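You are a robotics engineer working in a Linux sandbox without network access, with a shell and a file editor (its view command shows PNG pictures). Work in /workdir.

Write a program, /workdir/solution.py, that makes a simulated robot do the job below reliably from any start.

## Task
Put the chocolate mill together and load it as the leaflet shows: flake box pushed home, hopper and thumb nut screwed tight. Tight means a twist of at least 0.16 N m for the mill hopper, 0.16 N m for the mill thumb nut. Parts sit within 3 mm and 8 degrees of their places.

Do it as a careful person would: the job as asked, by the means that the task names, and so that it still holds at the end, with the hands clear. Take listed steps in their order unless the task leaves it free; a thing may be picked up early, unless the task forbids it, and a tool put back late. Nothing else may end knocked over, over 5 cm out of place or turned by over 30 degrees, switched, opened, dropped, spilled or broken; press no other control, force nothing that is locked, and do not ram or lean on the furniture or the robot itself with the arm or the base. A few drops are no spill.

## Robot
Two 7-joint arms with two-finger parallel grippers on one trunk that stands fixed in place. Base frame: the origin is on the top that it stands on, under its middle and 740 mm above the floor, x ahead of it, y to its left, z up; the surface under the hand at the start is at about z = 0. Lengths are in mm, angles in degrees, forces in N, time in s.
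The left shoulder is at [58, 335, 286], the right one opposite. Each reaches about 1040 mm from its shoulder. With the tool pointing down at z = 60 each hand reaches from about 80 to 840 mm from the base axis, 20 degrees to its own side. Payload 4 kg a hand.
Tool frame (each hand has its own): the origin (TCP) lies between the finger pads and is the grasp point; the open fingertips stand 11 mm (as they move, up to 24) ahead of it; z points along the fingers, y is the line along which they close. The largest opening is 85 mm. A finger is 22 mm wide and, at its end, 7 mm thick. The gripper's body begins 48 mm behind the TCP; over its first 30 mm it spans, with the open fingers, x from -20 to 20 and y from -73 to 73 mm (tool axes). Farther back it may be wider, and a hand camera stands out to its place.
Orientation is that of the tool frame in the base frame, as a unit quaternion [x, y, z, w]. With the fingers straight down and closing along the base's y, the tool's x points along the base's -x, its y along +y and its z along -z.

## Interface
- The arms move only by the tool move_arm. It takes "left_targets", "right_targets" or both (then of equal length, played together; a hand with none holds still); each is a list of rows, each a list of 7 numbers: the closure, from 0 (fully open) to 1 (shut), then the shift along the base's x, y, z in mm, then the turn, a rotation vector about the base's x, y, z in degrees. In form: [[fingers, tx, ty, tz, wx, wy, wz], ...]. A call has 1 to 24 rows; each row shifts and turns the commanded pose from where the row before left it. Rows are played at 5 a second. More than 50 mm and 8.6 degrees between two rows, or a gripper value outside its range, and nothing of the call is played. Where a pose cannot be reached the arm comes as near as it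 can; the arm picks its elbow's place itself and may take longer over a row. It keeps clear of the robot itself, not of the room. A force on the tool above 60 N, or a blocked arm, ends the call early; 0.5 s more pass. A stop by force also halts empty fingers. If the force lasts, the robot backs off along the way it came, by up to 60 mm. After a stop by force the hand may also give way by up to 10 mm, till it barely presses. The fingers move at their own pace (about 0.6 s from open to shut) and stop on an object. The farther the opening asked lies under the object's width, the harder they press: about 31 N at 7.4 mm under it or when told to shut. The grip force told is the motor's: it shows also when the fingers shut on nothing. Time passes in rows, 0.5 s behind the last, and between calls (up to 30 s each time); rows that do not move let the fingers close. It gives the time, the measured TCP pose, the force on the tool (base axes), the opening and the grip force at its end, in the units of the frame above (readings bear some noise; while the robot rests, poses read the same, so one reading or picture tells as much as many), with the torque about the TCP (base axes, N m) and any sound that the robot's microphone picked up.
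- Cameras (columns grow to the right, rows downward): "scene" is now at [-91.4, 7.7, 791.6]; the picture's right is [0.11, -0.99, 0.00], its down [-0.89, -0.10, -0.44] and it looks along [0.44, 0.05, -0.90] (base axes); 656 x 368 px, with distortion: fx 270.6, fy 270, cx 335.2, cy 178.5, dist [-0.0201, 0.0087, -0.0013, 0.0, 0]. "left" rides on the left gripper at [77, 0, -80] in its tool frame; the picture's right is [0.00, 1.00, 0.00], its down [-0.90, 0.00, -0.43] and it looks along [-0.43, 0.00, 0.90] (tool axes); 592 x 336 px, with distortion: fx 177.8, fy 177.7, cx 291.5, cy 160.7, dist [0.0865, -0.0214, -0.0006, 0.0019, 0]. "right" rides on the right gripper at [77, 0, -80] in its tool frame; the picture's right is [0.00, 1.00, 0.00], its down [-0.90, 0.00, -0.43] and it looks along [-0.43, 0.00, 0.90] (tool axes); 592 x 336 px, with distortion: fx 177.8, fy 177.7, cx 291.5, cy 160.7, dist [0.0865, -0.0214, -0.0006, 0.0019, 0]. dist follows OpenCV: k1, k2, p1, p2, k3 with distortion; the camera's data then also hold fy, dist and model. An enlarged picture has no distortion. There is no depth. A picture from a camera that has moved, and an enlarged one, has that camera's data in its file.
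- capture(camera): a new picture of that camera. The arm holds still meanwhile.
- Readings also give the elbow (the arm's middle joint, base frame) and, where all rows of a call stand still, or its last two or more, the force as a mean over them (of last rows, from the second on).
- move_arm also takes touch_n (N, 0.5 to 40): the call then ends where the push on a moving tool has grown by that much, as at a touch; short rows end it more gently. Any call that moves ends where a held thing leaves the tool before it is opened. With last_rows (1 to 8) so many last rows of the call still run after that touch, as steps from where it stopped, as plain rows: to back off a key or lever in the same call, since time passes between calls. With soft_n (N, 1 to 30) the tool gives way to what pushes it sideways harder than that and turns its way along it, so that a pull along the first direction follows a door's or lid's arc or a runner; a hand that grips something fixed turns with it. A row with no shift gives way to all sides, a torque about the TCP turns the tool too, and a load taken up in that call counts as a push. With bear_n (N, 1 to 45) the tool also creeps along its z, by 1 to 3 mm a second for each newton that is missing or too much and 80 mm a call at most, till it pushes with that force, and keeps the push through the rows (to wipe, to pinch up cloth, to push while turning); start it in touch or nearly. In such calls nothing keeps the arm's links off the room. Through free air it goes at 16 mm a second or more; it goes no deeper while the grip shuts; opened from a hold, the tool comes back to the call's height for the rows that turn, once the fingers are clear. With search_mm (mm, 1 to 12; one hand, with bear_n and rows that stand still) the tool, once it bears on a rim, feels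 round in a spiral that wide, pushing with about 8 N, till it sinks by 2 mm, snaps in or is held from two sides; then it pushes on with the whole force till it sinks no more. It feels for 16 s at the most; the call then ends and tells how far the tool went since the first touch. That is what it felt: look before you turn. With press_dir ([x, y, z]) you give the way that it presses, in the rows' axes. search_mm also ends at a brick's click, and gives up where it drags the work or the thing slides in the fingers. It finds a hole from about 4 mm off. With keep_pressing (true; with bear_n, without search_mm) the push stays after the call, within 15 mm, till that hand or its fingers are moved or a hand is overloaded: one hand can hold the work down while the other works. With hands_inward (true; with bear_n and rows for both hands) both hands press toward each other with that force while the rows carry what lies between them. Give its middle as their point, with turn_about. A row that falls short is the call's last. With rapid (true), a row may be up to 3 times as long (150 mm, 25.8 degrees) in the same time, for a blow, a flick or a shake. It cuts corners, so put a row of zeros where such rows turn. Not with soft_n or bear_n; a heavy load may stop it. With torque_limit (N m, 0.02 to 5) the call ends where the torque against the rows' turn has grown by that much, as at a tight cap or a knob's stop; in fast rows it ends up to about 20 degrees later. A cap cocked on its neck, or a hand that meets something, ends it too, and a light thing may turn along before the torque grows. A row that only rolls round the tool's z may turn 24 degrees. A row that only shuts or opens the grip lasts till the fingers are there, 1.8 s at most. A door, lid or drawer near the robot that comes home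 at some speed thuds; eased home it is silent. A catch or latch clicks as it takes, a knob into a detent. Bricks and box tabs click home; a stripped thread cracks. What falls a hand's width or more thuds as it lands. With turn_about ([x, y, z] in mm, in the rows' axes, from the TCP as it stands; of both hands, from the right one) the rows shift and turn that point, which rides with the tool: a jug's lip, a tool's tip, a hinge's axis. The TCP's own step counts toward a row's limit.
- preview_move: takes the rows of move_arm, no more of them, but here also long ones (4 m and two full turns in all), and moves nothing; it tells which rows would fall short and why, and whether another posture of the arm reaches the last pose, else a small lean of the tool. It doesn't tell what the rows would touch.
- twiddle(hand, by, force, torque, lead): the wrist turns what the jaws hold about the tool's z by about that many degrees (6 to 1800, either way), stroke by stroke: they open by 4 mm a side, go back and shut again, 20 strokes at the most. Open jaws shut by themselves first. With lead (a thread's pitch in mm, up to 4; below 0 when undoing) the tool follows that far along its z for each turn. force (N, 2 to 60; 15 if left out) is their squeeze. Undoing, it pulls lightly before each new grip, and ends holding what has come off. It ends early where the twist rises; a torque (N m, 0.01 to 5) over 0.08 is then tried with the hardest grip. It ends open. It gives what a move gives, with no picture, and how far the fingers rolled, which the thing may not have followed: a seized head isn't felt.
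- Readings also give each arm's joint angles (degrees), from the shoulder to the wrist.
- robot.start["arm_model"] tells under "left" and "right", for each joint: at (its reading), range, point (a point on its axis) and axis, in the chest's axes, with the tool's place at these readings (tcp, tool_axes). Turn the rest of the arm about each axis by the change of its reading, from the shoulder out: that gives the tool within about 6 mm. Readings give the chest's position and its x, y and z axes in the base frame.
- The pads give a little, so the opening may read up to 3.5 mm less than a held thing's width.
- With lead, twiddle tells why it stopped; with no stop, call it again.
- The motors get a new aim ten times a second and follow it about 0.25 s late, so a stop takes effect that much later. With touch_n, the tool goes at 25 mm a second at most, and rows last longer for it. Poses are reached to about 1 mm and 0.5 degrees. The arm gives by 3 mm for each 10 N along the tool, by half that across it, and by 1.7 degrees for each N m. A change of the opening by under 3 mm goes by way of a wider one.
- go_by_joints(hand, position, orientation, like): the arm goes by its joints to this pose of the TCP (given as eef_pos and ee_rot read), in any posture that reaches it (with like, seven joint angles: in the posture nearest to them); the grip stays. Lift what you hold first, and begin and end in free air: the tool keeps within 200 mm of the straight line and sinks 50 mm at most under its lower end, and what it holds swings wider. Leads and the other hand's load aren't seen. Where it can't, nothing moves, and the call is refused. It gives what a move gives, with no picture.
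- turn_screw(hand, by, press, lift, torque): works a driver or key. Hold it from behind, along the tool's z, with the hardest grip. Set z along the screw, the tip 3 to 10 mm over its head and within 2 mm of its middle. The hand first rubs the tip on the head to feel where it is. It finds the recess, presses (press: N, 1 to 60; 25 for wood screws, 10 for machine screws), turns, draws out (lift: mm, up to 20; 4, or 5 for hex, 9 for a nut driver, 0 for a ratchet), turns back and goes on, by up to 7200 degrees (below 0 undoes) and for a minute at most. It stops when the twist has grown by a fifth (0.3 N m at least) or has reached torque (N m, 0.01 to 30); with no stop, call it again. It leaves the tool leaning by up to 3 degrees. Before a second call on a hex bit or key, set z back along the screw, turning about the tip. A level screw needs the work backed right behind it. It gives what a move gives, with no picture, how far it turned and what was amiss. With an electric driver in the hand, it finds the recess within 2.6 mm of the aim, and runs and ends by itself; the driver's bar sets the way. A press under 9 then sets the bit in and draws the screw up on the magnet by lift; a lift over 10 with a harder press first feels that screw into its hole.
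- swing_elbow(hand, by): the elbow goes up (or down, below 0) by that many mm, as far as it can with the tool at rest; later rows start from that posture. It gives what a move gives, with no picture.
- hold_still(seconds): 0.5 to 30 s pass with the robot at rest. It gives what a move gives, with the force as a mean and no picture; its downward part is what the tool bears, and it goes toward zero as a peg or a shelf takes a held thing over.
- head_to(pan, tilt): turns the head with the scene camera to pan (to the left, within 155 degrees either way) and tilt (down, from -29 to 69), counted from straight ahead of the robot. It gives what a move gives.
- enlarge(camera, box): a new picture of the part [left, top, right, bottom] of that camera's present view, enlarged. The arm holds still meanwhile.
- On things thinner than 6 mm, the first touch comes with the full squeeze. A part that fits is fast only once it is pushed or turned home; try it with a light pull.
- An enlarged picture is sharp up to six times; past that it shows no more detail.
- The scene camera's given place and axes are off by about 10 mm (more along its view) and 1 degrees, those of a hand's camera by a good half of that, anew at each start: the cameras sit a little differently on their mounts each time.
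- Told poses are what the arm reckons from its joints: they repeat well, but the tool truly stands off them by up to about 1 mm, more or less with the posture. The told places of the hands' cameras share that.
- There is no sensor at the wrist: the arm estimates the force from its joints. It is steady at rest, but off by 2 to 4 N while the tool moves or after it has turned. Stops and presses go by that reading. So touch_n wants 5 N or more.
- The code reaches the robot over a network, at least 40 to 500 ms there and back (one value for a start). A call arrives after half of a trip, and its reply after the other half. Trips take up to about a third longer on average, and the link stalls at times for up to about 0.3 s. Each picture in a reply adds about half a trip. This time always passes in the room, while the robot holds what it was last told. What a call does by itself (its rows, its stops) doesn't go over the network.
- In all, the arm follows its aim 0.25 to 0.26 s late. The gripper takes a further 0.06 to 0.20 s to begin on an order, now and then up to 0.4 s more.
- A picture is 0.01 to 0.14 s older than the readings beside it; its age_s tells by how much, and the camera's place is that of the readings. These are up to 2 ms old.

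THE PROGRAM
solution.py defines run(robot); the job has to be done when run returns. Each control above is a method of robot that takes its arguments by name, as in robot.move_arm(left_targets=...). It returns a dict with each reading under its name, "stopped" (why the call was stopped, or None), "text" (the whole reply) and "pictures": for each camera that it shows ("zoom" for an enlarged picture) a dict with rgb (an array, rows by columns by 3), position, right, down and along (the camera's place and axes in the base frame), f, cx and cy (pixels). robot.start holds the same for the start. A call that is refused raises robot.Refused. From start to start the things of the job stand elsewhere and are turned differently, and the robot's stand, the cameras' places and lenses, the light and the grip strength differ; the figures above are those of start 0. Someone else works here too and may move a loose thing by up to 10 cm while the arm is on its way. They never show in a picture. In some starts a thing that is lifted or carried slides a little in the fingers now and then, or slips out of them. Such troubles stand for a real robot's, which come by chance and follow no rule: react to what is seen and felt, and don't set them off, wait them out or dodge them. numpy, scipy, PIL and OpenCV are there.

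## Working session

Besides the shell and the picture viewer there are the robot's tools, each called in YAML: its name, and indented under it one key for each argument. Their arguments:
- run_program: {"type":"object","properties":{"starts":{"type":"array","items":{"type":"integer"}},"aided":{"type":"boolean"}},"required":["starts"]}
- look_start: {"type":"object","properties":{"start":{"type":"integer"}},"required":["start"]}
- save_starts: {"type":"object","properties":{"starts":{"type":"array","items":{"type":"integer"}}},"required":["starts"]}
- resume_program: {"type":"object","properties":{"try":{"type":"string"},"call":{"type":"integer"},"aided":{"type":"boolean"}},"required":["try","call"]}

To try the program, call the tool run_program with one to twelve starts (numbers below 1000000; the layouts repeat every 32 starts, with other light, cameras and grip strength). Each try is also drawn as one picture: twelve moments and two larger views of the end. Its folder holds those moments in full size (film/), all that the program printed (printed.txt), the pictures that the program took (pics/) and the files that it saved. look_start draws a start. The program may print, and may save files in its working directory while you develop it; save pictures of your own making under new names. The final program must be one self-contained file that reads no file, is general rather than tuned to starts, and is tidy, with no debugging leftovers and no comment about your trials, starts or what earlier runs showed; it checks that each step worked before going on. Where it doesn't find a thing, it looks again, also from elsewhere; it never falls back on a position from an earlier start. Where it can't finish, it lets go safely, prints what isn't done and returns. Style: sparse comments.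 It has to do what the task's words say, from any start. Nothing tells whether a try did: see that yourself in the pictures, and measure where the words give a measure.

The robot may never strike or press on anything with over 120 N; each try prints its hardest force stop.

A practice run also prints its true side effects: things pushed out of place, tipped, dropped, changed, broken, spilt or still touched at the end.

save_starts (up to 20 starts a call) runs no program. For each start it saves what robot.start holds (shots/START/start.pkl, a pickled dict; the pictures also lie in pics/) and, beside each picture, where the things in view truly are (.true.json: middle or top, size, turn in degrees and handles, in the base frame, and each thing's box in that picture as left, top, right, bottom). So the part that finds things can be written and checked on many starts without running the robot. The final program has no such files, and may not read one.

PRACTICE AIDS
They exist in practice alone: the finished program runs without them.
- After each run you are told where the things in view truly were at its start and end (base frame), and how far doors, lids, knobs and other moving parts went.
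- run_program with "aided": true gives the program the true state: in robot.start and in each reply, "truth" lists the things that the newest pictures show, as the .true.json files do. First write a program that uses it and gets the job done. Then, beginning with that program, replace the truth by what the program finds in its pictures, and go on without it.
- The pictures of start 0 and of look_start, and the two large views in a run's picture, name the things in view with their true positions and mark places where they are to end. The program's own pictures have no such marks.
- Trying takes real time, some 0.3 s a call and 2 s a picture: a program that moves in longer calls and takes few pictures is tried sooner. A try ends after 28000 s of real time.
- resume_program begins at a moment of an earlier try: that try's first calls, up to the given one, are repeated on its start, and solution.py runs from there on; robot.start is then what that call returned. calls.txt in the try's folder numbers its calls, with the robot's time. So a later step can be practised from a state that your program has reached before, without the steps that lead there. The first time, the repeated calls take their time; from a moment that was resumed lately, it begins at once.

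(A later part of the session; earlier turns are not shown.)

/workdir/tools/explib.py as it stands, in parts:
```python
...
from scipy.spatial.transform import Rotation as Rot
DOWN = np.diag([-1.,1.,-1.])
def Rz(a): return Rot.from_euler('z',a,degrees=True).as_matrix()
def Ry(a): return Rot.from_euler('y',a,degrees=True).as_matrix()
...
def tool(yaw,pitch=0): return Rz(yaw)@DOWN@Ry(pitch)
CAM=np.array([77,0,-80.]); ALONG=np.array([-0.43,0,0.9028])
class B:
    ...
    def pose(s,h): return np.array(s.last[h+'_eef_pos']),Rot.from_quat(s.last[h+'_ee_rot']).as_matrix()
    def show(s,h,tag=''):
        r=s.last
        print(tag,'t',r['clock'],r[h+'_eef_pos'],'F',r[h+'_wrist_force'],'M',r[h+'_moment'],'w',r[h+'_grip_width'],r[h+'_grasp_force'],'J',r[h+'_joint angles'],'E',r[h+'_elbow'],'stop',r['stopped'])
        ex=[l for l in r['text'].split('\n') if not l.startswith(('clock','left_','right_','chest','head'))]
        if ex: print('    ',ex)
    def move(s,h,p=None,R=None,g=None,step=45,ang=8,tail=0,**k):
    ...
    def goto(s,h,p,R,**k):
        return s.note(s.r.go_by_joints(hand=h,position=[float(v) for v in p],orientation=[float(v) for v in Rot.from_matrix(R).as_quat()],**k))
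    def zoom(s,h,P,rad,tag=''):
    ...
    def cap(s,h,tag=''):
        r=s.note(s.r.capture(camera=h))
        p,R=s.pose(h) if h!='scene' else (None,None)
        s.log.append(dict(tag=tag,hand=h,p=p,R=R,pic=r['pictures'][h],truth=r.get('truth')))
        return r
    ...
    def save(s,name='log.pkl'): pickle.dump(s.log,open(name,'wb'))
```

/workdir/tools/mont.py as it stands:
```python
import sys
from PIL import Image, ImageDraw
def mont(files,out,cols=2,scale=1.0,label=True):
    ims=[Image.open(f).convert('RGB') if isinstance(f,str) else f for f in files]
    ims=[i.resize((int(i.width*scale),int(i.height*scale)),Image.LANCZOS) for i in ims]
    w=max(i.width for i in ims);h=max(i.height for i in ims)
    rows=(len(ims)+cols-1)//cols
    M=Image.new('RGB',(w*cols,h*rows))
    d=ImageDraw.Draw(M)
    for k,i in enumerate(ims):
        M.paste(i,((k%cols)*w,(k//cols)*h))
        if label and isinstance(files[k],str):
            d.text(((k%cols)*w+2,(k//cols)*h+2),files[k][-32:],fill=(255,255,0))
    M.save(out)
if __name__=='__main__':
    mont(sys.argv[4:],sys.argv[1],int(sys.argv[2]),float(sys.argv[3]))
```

```bash
cd /workdir && head -c 6000 runs/003_start0/printed.txt | cut -c1-420; python3 tools/mont.py tmp/a.png 2 1.3 runs/003_start0/pics/*_zoom.png; ls runs/003_start0/pics
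```

```text
clock: 2.6
left_eef_pos: [395.0, 234.2, 362.9]
left_ee_rot: [0.001, 1.0, 0.0, -0.001]
left_wrist_force: [0.5, -0.5, 0.0]
left_moment: [0.0, 0.09, 0.01]
left_grip_width: 85.0
left_grasp_force: 0.1
left_joint angles: [-23.1, 8.2, -45.0, 89.9, 5.8, 84.4, 157.9]
left_elbow: [108.0, 358.0, 703.1]
right_eef_pos: [399.9, -400.2, 330.0]
right_ee_rot: [0.002, 1.0, 0.001, 0.001]
right_wrist_force: [1.0, 0.6, 0.0]
right_moment: [-0.01, 0.19, -0.27]
right_grip_width: 85.0
right_grasp_force: 0.0
right_joint angles: [-67.7, 15.4, -70.2, 95.2, 14.6, 79.8, 175.4]
right_elbow: [91.1, -430.9, 693.0]
right joints allow a turn about the tool's z of: [360.0, -50.0]
chest position: [0.1, 0.0, 285.8]
chest axes: [[1.0, -0.0001, 0.0], [0.0001, 1.0, 0.0], [0.0, 0.0, 1.0]]
head pan, tilt: [6.4, 63.7] dict_keys([]) 1.6129543781280518
 t 4.3 [379.6, 331.0, 330.0] F [-0.5, -0.5, 0.3] M [0.02, -0.16, 0.06] w 85.0 0.0 J [-53.6, 5.5, -57.4, 99.2, 4.7, 77.9, 175.4] E [73.9, 362.9, 705.0] stop None
     ["left joints allow a turn about the tool's z of: [70.0, -350.0]"]
dict_keys(['stopped', 'text', '5.69 times; it has an f, cx and cy of its own', 'truth', 'pictures']) 4.6092469692230225
60 t 7.1 [380.2, -249.3, 300.1] F [2.6, -1.7, 0.1] M [0.11, 0.29, 0.01] w 85.0 0.1 J [-44.4, 42.6, -105.2, 102.1, 41.0, 91.1, 175.2] E [251.0, -535.9, 599.8] stop None
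     ["right joints allow a turn about the tool's z of: [360.0, -20.0]"]
120 t 8.4 [379.6, -249.7, 299.0] F [1.5, -1.7, -0.1] M [-0.02, 0.29, 0.07] w 85.0 0.1 J [-28.5, 66.3, -127.9, 102.7, 54.7, 117.4, 175.3] E [390.3, -526.0, 459.0] stop None
     ['right hand out of reach, approached as far as the arm can: row 4 (row 4: joint 6, 7 at its end (1 is at the shoulder); short by 1.0 mm and 3.0 degrees)', "right joints allow a turn about the tool's z of: [360.0, 0.0]"]
180 t 9.2 [378.5, -248.8, 299.5] F [1.7, -1.2, 0.0] M [0.05, 0.32, 0.12] w 85.0 0.0 J [-28.2, 66.2, -127.9, 102.8, 54.5, 117.4, 175.5] E [389.9, -525.2, 460.0] stop None
     ['right hand out of reach, approached as far as the arm can: row 1 (row 1: joint 6, 7 at its end (1 is at the shoulder); short by 1.0 mm and 7.0 degrees)', "right joints allow a turn about the tool's z of: [360.0, 0.0]"]
-60 t 11.3 [379.9, 330.9, 313.1] F [0.3, 0.5, -0.7] M [-0.1, 0.2, 0.03] w 85.0 0.0 J [-64.7, 32.7, -100.4, 101.8, 32.7, 85.7, 175.6] E [143.2, 536.0, 642.9] stop stopped in row 7 (left hand): the arm was blocked (upper arm on something outside); the commanded pose is now the measured one
     ["left joints allow a turn about the tool's z of: [30.0, -360.0]", 'the left upper arm leant on something, up to 25 N', 'stops so far: 1', 'stopped in row 7 (left hand): the arm was blocked (upper arm on something outside); the commanded pose is now the measured one']
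-120 t 13.0 [378.9, 319.4, 314.5] F [0.6, 1.8, -1.5] M [-0.29, 0.25, 0.07] w 85.0 0.1 J [-62.5, 32.0, -101.0, 102.2, 33.4, 85.8, 174.1] E [149.1, 529.0, 646.0] stop stopped in row 2 (left hand): the arm was blocked (upper arm on something outside); the commanded pose is now the measured one
     ["left joints allow a turn about the tool's z of: [30.0, -360.0]", 'the left upper arm leant on something, up to 41 N', 'hardest press of base, trunk or arm so far: 39 N', 'stops so far: 2', 'stopped in row 2 (left hand): the arm was blocked (upper arm on something outside); the commanded pose is now the measured one']
-180 t 13.9 [379.0, 321.5, 318.0] F [-1.4, 0.7, -1.0] M [-0.17, -0.09, 0.06] w 85.0 0.1 J [-61.4, 33.8, -103.6, 102.3, 36.1, 88.2, 175.3] E [158.0, 537.0, 638.9] stop stopped in row 2 (left hand): the arm was blocked (upper arm on something outside); the commanded pose is now the measured one
     ["left joints allow a turn about the tool's z of: [30.0, -360.0]", 'the left upper arm leant on something, up to 43 N', 'hardest press of base, trunk or arm so far: 41 N', 'stops so far: 3', 'stopped in row 2 (left hand): the arm was blocked (upper arm on something outside); the commanded pose is now the measured one']
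{'stopped': None, 'text': 'right hand would fall short: row 1 (row 1: joint 6, 7 at its end (1 is at the shoulder); short by 1.0 mm and 200.0 degrees; another posture of the arm reaches the last pose)', 'right hand would fall short': 'row 1 (row 1: joint 6, 7 at its end (1 is at the shoulder); short by 1.0 mm and 200.0 degrees; another posture of the arm reaches the last pose)', 'truth': [{'name': 'chocolate mill bas
11.50843882560
000_left.json
000_left.png
000_right.json
000_right.png
000_scene.json
000_scene.png
003_zoom.json
003_zoom.png
004_zoom.json
004_zoom.png
005_zoom.json
005_zoom.png
006_zoom.json
006_zoom.png
015_scene.json
015_scene.png
```

View /workdir/tmp/a.png

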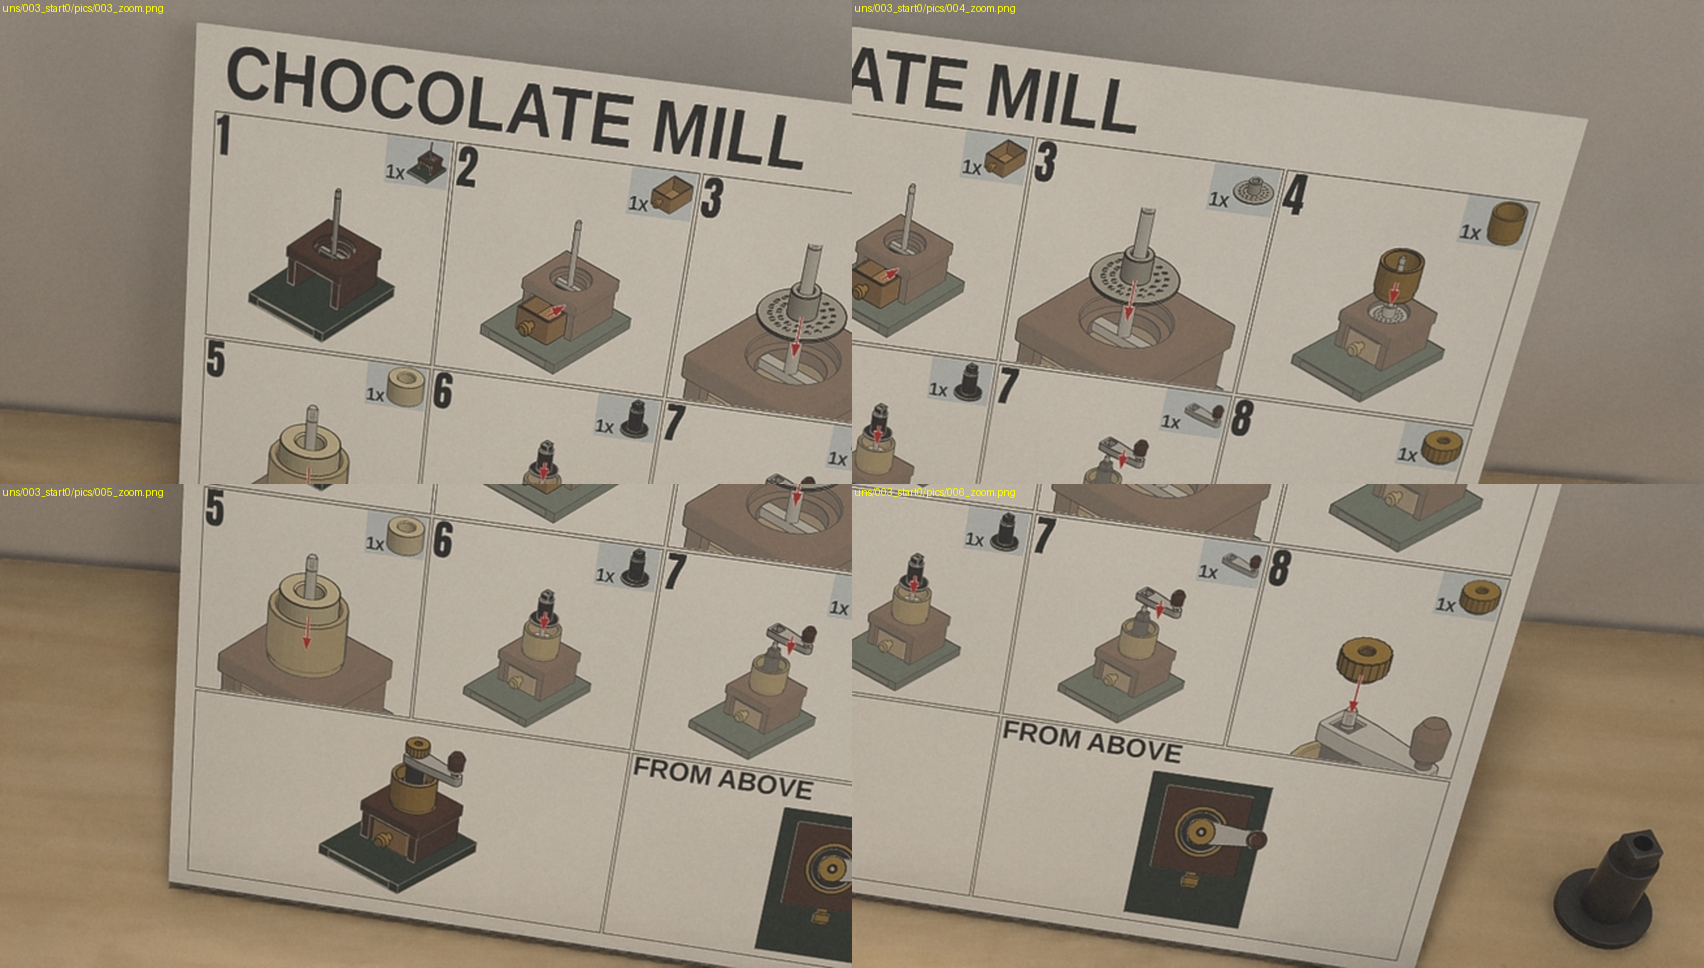

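View /workdir/runs/003_start0/film.png

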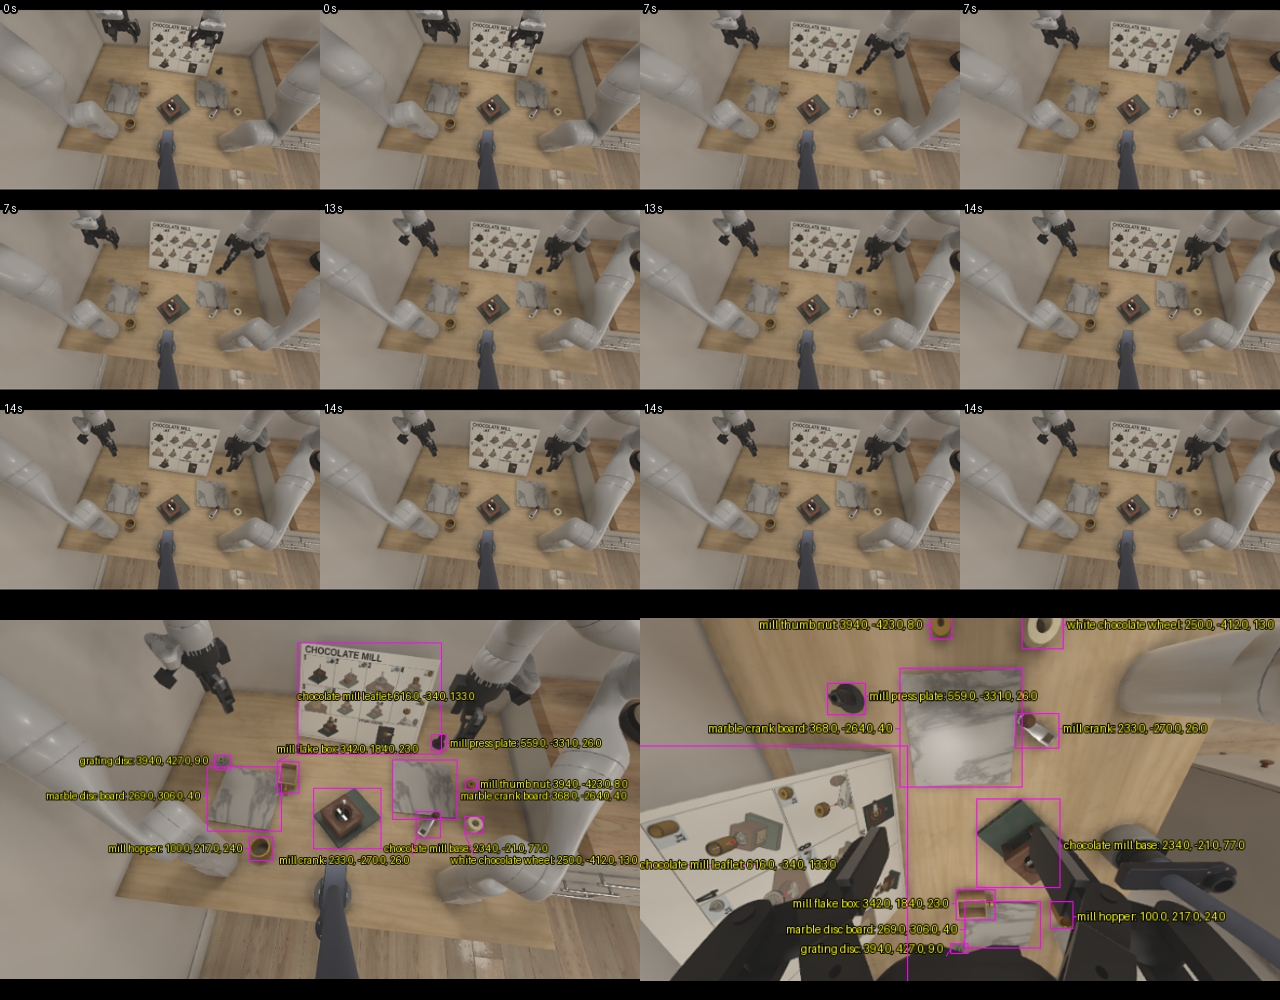

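```bash
cd /workdir && cat >> tools/explib.py <<'EOF'
SIGN={'left':np.array([-1,1,1,1,1,1,1.]),'right':np.array([1,1,-1,1,-1,1,-1.])}
SH={'left':np.array([60,330,285.8]),'right':np.array([60,-330,285.8])}
L1,L2,L3=420.8,314.4,309.5
def fk(h,q):
    a=np.array(q)*SIGN[h]
    R=Rz(a[0])@Ry(a[1]); e=SH[h]+R@[0,11.8,L1]
    R=R@Rz(a[2])@Ry(a[3]); w=e+R@[0,0,L2]
    R=R@Rz(a[4])@Ry(a[5])@Rz(a[6]+180)
    return w+R@[0,0,L3],R,e,w
def ik(h,p,R,sw=0):
    w=np.array(p)-R[:,2]*L3; d=w-SH[h]; D=np.linalg.norm(d)
    c=(D*D-L1*L1-L2*L2)/(2*L1*L2)
    if abs(c)>=1: return None
    a4=np.degrees(np.arccos(c)); u=d/D
    up=np.array([0,0,1.])-u*u[2]; up/=np.linalg.norm(up)
    up=Rot.from_rotvec(u*np.radians(sw)).apply(up)
    x=(L1*L1-L2*L2+D*D)/(2*D); e=u*x+up*np.sqrt(L1*L1-x*x)
    z=e/L1; y=np.cross(up,u); M=np.stack([np.cross(y,z),y,z],1)
    best=None
    for sg in (1,-1):
        a2=sg*np.degrees(np.arccos(np.clip(z[2],-1,1))); a1=np.degrees(np.arctan2(sg*z[1],sg*z[0]))
        N=(Rz(a1)@Ry(a2)).T@M; a3=np.degrees(np.arctan2(N[1,0],N[0,0]))
        if best is None or abs(a3)<abs(best[2]): best=(a1,a2,a3)
    N=(M@Ry(a4)).T@R@Rz(180)
    a6=np.degrees(np.arccos(np.clip(N[2,2],-1,1))); a5=np.degrees(np.arctan2(N[1,2],N[0,2])); a7=np.degrees(np.arctan2(N[2,1],-N[2,0]))
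    return np.array([*best,a4,a5,a6,a7])*SIGN[h]
def ok(q): return q is not None and q[3]<141 and abs(q[5])<113 and abs(q[6])<168 and abs(q[4])<168
EOF
cat > tmp/t.py <<'EOF'
import sys; sys.path.insert(0,'tools')
from explib import *
np.set_printoptions(precision=2,suppress=True)
for s in (0,3,7,10):
  st=pickle.load(open(f'shots/{s}/start.pkl','rb'))
  for h in ('left','right'):
    q=st[h+'_joint angles']; p,R,e,w=fk(h,q)
    R0=Rot.from_quat(st[h+'_ee_rot']).as_matrix()
    print(h,q,p-st[h+'_eef_pos'],Rot.from_matrix(R.T@R0).as_rotvec(degrees=True),e-st[h+'_elbow'],st[h+'_elbow'])
    m=st['arm_model'][h]; a=np.array(m['at'])*SIGN[h]; P=np.array(m['point'])
    R1=Rz(a[0])@Ry(a[1]); R3=R1@Rz(a[2]); R4=R3@Ry(a[3])
    if s==0: print(R1.T@(P[2]-P[1]),Rz(a[0]).T@(P[1]-P[0]),R3.T@(P[3]-P[2]),R4.T@(P[4]-P[3]),R4.T@(P[5]-P[4]))
    q2=ik(h,st[h+'_eef_pos'],R0); print('   ',q2,fk(h,q2)[0]-st[h+'_eef_pos'])
EOF
python3 tmp/t.py
```

```text
left [-23.2, 8.2, -45.0, 89.9, 5.8, 84.4, 157.9] [ 4.94 12.56 -1.27] [0.02 0.03 0.02] [ 2.52  6.49 -0.8 ] [108.0, 358.0, 703.1]
[  0.04   6.44 210.44] [ -0.     5.33 128.3 ] [ -0.03  -6.45 210.38] [  0.05  -6.32 208.43] [  0.    -0.19 105.96]
    [ 15.9    4.94   0.    91.01  -0.03  84.15 164.1 ] [ 3.23 11.35  0.  ]
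right [5.4, 21.5, -34.2, 82.0, 12.1, 80.2, 140.1] [ 5.34 13.11 -3.14] [-0.04 -0.12  0.13] [ 1.33 18.36 -1.78] [211.1, -322.1, 679.1]
[  0.04  -6.28 210.42] [ -0.01  -5.42 128.3 ] [ -0.09   6.34 210.37] [ -0.02   6.46 208.41] [  0.05   0.1  105.98]
    [ 28.78  17.98  -0.    82.88   0.06  79.04 150.98] [-5.68 10.34  0.  ]
left [-3.2, 19.8, -37.3, 95.0, 12.7, 69.5, 143.1] [ 6.9  11.21 -2.35] [ 0.04  0.01 -0.05] [ 2.76  5.74 -1.18] [198.9, 344.0, 682.9]
    [ 24.43  15.82  -0.    95.98  -0.    68.2  155.57] [ 4.88 10.74 -0.  ]
right [-36.5, 19.7, -74.5, 89.0, 19.1, 85.6, 141.3] [21.65  8.98 -3.98] [ 0.04  0.08 -0.04] [17.05 14.11 -1.83] [164.0, -419.0, 683.8]
    [ 17.94   6.96   0.    90.48   0.04  82.45 161.94] [-3.63 11.23 -0.  ]
left [46.9, 34.3, 7.9, 47.7, -4.5, 98.2, 139.0] [ 8.34 10.31  0.82] [ 0.09  0.01 -0.01] [3.64 4.92 0.52] [227.0, 160.0, 632.9]
    [ 43.66  34.42  -0.    47.41  -0.08  98.09 136.33] [8.15 8.54 0.  ]
right [-9.6, 25.6, 34.2, 75.6, -14.2, 83.0, -137.1] [-4.4  13.77  3.68] [0.03 0.02 0.03] [-0.76 18.41  1.39] [242.0, -367.1, 663.9]
    [ -30.55   23.9     0.     74.74   -0.     81.36 -149.45] [ 6.   10.16 -0.  ]
left [-23.0, 22.2, 24.6, 77.7, -9.1, 82.0, -132.8] [-9.47  9.44  2.19] [0.06 0.   0.04] [-4.35  4.09  1.41] [206.1, 398.9, 674.0]
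    [ -38.89   21.62    0.     77.03   -0.     81.35 -141.11] [-7.41  9.18  0.  ]
right [51.0, 26.0, 0.1, 70.4, 0.0, 83.5, 129.1] [-7.43  6.64 -0.03] [0.05 0.1  0.01] [-13.28  10.78   0.01] [180.2, -190.0, 664.0]
    [ 51.13  26.01   0.    70.38  -0.    83.61 128.87] [-9.19  7.41  0.  ]
```

```bash
cd /workdir && sed -i 's/R@\[0,11.8,L1\]/R@[0,0,L1]/; s/DOWN = np.diag(\[-1.,1.,-1.\])/DOWN = np.diag([1.,-1.,-1.])/' tools/explib.py && cat >> tools/explib.py <<'EOF'
def jgo(b,h,p,R,sw=0):
    q=ik(h,p,R,sw)
    if not ok(q): print('no ik',h,np.round(p),None if q is None else np.round(q)); return False
    try: b.goto(h,p,R,like=[float(v) for v in q])
    except b.r.Refused as e: print('refused',e); return False
    print('want',np.round(q),np.round(p,1)); b.show(h)
    return True
def view(P,dist,yaw,pitch,up=10):
    R=tool(yaw,pitch); return np.array(P)-R@(CAM+Ry(up)@ALONG*dist),R
EOF
cat > tmp/e.py <<'EOF'
def run(robot):
    b=B(robot)
    jgo(b,'left',[400,330,300],tool(0)); jgo(b,'right',[400,-330,300],tool(0))
    b.cap('scene','home')
    P=np.array([234,-21,60.])
    for h,yaw,pitch,d in [('right',0,15,300),('right',-48,-20,260),('right',-48,-50,260),('right',-90,-35,260),('right',20,-35,250),('right',90,-10,280)]:
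        p,R=view(P,d,yaw,pitch)
        if not ok(ik(h,p,R)): print('skip',h,yaw,pitch,ik(h,p,R)); continue
        b.move(h,[*b.pose(h)[0][:2],250])
        b.move(h,[*p[:2],250],R); b.move(h,p,R); b.show(h); b.zoom(h,P,115,'base'); b.zoom(h,[222,-8,140],20,'tip');  b.zoom(h,[222,-8,60],35,'well')
    b.move('right',[*b.pose(h)[0][:2],280]); b.move('right',[400,-330,300],tool(0)); b.show('right')
    for h,n,views in [('right','mill press plate',[(0,15),(-90,-40),(-150,-30)]),('right','mill thumb nut',[(0,15),(-30,-40),(-110,-30)]),('right','white chocolate wheel',[(-20,-10),(0,-40),(-60,-30)]),('right','mill crank',[(0,-15),(-33,-40),(57,-40)]),
                      ('left','mill flake box',[(0,15),(60,-40),(-90,-20),(20,-35)]),('left','grating disc',[(0,15),(-30,-45),(-100,-30)]),('left','mill hopper',[(0,-20),(20,-45),(-30,-35)])]:
        P=np.array(b.truth[n]['centre'])
        for yaw,pitch in views:
            p,R=view(P,190,yaw,pitch)
            if not ok(ik(h,p,R)): print('skip',h,n,yaw,pitch,ik(h,p,R)); continue
            b.move(h,[*b.pose(h)[0][:2],200])
            b.move(h,[*p[:2],200],R); b.move(h,p,R); b.show(h,n); b.zoom(h,P,max(b.truth[n]['size'])*0.62,n)
    b.move('left',[*b.pose('left')[0][:2],250])
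    b.move('left',[380,100,250],tool(0)); b.show('left')
    b.cap('scene','end')
    b.save()
EOF
cat tools/explib.py tmp/e.py > solution.py
```

```text
(no output)
```

run_program:
  starts: [0]
  aided: true

```text
start 0: the program ran to its end; ended at 136 s after 110 calls; force stops 0; side effects: none; picture: runs/004_start0/film.png
truly, at the start (base frame, mm): chocolate mill base middle [234.0, -21.0, 77.0], turned 42.0 degrees; mill flake box middle [342.0, 184.0, 23.0], turned -88.0 degrees; grating disc middle [394.0, 427.0, 9.0], turned 24.0 degrees; white chocolate wheel middle [250.0, -412.0, 13.0], turned -40.0 degrees; mill press plate middle [559.0, -331.0, 26.0], turned -71.0 degrees; mill crank middle [233.0, -270.0, 26.0], turned -33.0 degrees; mill hopper middle [100.0, 217.0, 24.0], turned 73.0 degrees; mill thumb nut middle [394.0, -423.0, 8.0], turned -73.0 degrees; chocolate mill leaflet middle [616.0, -34.0, 133.0], turned -94.0 degrees; marble crank board middle [368.0, -264.0, 4.0], turned -90.0 degrees; marble disc board middle [269.0, 306.0, 4.0], turned -93.0 degrees
truly, at the end (base frame, mm): chocolate mill base middle [234.0, -21.0, 77.0], turned 42.0 degrees; mill flake box middle [342.0, 184.0, 23.0], turned -88.0 degrees; grating disc middle [394.0, 427.0, 9.0], turned 24.0 degrees; white chocolate wheel middle [250.0, -412.0, 13.0], turned -40.0 degrees; mill press plate middle [559.0, -331.0, 26.0], turned -71.0 degrees; mill crank middle [233.0, -270.0, 26.0], turned -33.0 degrees; mill hopper middle [100.0, 217.0, 24.0], turned 73.0 degrees; mill thumb nut middle [394.0, -423.0, 8.0], turned -73.0 degrees; marble crank board middle [368.0, -264.0, 4.0], turned -90.0 degrees; chocolate mill leaflet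 middle [616.0, -34.0, 133.0], turned -94.0 degrees; marble disc board middle [269.0, 306.0, 4.0], turned -93.0 degrees
one
     ["right joints allow a turn about the tool's z of: [280.0, -240.0]"]
skip left mill flake box 0 15 [ 4.42682851e+01  1.04336149e+01  5.44912140e-15  1.44548909e+02
  3.69090407e+01  1.75072859e+01 -7.88892509e+01]
mill flake box t 101.5 [365.0, 224.2, 118.7] F [-0.3, 0.5, -1.2] M [-0.39, -0.28, 0.13] w 85.0 0.1 J [-6.4, 36.1, 4.5, 113.1, -35.7, 64.9, -24.0] E [306.0, 363.1, 625.0] stop None
     ["left joints allow a turn about the tool's z of: [320.0, -190.0]"]
mill flake box t 107.9 [341.3, 173.8, 128.0] F [-1.7, 2.1, -1.3] M [-0.47, -0.51, 0.16] w 85.0 0.0 J [25.8, 28.7, -23.3, 113.9, 28.7, 58.7, 22.7] E [242.0, 248.1, 656.0] stop None
     ["left joints allow a turn about the tool's z of: [200.0, -310.0]"]
mill flake box t 113.5 [376.9, 197.2, 122.2] F [-1.4, 0.5, -1.8] M [-0.45, -0.37, 0.12] w 85.0 0.1 J [7.3, 40.8, -1.5, 96.0, -15.6, 75.4, -20.1] E [334.1, 300.1, 604.0] stop None
     ["left joints allow a turn about the tool's z of: [280.0, -200.0]"]
skip left grating disc 0 15 [-2.56748717e+01  1.47653684e+01  2.14158924e-15  1.43458506e+02
 -3.83529263e+01  1.04116545e+01  6.27986134e+01]
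grating disc t 117.9 [439.5, 399.7, 99.8] F [-0.7, 1.6, -1.4] M [-0.54, -0.48, 0.41] w 85.0 0.0 J [1.6, 54.3, -4.3, 78.7, 20.6, 90.0, 16.4] E [402.1, 325.9, 531.9] stop None
     ["left joints allow a turn about the tool's z of: [190.0, -260.0]"]
grating disc t 122.7 [388.6, 399.0, 112.1] F [0.4, 2.8, -2.0] M [-0.45, -0.4, 0.11] w 85.0 0.0 J [2.4, 27.1, -17.0, 129.0, 57.0, 46.6, 33.5] E [250.0, 328.0, 661.1] stop None
     ["left joints allow a turn about the tool's z of: [150.0, -340.0]"]
skip left mill hopper 0 -20 [ 3.58514296e+01  7.45052797e+00 -1.03012271e-14  1.46438457e+02
 -1.68234808e+01  4.37981655e+01 -2.18656326e+01]
mill hopper t 128.6 [150.9, 235.9, 115.1] F [-1.5, 1.1, 1.3] M [-0.39, -0.58, 0.28] w 85.0 0.0 J [-1.4, 33.0, -6.4, 134.2, -17.1, 56.0, -10.0] E [287.9, 341.0, 639.1] stop None
     ["left joints allow a turn about the tool's z of: [320.0, -230.0]"]
mill hopper t 132.8 [131.8, 198.3, 123.3] F [0.1, 1.2, -0.3] M [-0.49, -0.36, 0.19] w 85.0 0.0 J [26.8, 28.5, -22.3, 128.9, -1.4, 57.7, -18.9] E [239.9, 245.8, 657.0] stop None
     ["left joints allow a turn about the tool's z of: [300.0, -260.0]"]
 t 136.3 [380.2, 100.2, 249.9] F [-1.9, 0.5, -2.8] M [-0.32, -0.48, 0.08] w 85.0 0.1 J [23.7, 16.3, -15.0, 98.9, 4.3, 66.0, -40.0] E [168.9, 288.0, 690.0] stop None
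     ["left joints allow a turn about the tool's z of: [280.0, -140.0]"]
```

```bash
cd /workdir; grep -v "joints allow" runs/004_start0/printed.txt | head -12 | cut -c1-230; ls runs/004_start0; python3 - <<'EOF'
import pickle,sys
sys.path.insert(0,'tools')
from mont import *
L=pickle.load(open('runs/004_start0/log.pkl','rb'))
print([(i,l['tag']) for i,l in enumerate(L)])
im=lambda l:Image.fromarray(l['pic']['rgb'])
mont([im(l) for l in L if l['tag'] in('base','tip','well')][:12],'tmp/a.png',3,1.0)
mont([im(l) for l in L if l['tag'] not in('base','tip','well','home')],'tmp/b.png',3,1.0)
EOF
```

```text
want [ -0.   6.   0. 102.   0.  72.  -0.] [400 330 300]
 t 8.7 [400.3, 329.9, 300.2] F [-1.8, 0.3, -1.7] M [-0.33, -0.52, 0.0] w 85.0 0.1 J [-4.3, 5.8, -4.6, 101.7, 0.5, 72.7, -0.3] E [102.1, 339.0, 704.1] stop None
want [  0.   6.  -0. 102.  -0.  72.   0.] [ 400 -330  300]
 t 16.5 [399.7, -330.3, 300.0] F [0.9, 2.7, -2.1] M [-0.16, 0.01, -0.3] w 85.0 0.1 J [-0.2, 5.5, 0.0, 102.1, 0.1, 72.5, 0.1] E [100.8, -336.0, 705.0] stop None
 t 22.5 [182.6, -20.2, 262.8] F [-0.5, 3.2, -1.8] M [-0.25, -0.4, -0.56] w 85.0 0.0 J [46.4, 6.9, -39.3, 111.7, 21.9, 63.3, -95.7] E [96.8, -301.1, 703.9] stop None
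 t 26.8 [267.3, -59.1, 222.6] F [0.9, 2.4, -2.8] M [0.16, -0.05, -0.09] w 85.0 0.0 J [15.0, 13.2, -22.8, 113.8, -18.3, 57.2, -75.0] E [152.1, -311.1, 695.9] stop None
 t 30.6 [318.3, -113.8, 175.1] F [-0.5, 1.1, -3.0] M [0.47, -0.05, 0.0] w 85.0 0.0 J [-8.9, 37.2, -20.6, 109.6, -31.3, 68.4, -38.4] E [308.0, -374.8, 623.1] stop None
skip right -90 -35 [ 1.29194109e+01 -1.87792803e+00 -1.67710177e-14  1.44167631e+02
 -5.44439228e+01  4.34076395e+01 -6.01782409e+01]
 t 35.4 [312.9, 7.2, 196.8] F [0.4, 0.4, -4.2] M [0.03, 0.3, -0.2] w 85.0 0.0 J [28.6, 48.2, -30.2, 70.4, 2.6, 95.4, -36.2] E [336.9, -186.0, 569.1] stop None
 t 40.2 [234.1, 9.6, 247.4] F [-0.1, 1.8, -2.0] M [-0.27, -0.01, -0.25] w 85.0 0.0 J [32.1, 28.7, -51.1, 92.7, 23.5, 80.2, 1.7] E [231.9, -230.8, 657.0] stop None
 t 44.5 [399.1, -330.6, 299.6] F [0.0, 2.3, -2.9] M [-0.1, -0.28, -0.27] w 85.0 0.0 J [-18.8, 6.4, -20.6, 101.7, 2.3, 72.4, -2.0] E [100.9, -349.8, 703.9] stop None
calls.txt
film
film.png
log.pkl
pics
printed.txt
solution.py
[(0, 'home'), (1, 'base'), (2, 'tip'), (3, 'well'), (4, 'base'), (5, 'tip'), (6, 'well'), (7, 'base'), (8, 'tip'), (9, 'well'), (10, 'base'), (11, 'tip'), (12, 'well'), (13, 'base'), (14, 'tip'), (15, 'well'), (16, 'mill press plate'), (17, 'mill press plate'), (18, 'mill press plate'), (19, 'mill thumb nut'), (20, 'mill thumb nut'), (21, 'white chocolate wheel'), (22, 'white chocolate wheel'), (23, 'white chocolate wheel'), (24, 'mill crank'), (25, 'mill crank'), (26, 'mill crank'), (27, 'mill flake box'), (28, 'mill flake box'), (29, 'mill flake box'), (30, 'grating disc'), (31, 'grating disc'), (32, 'mill hopper'), (33, 'mill hopper'), (34, 'end')]
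```

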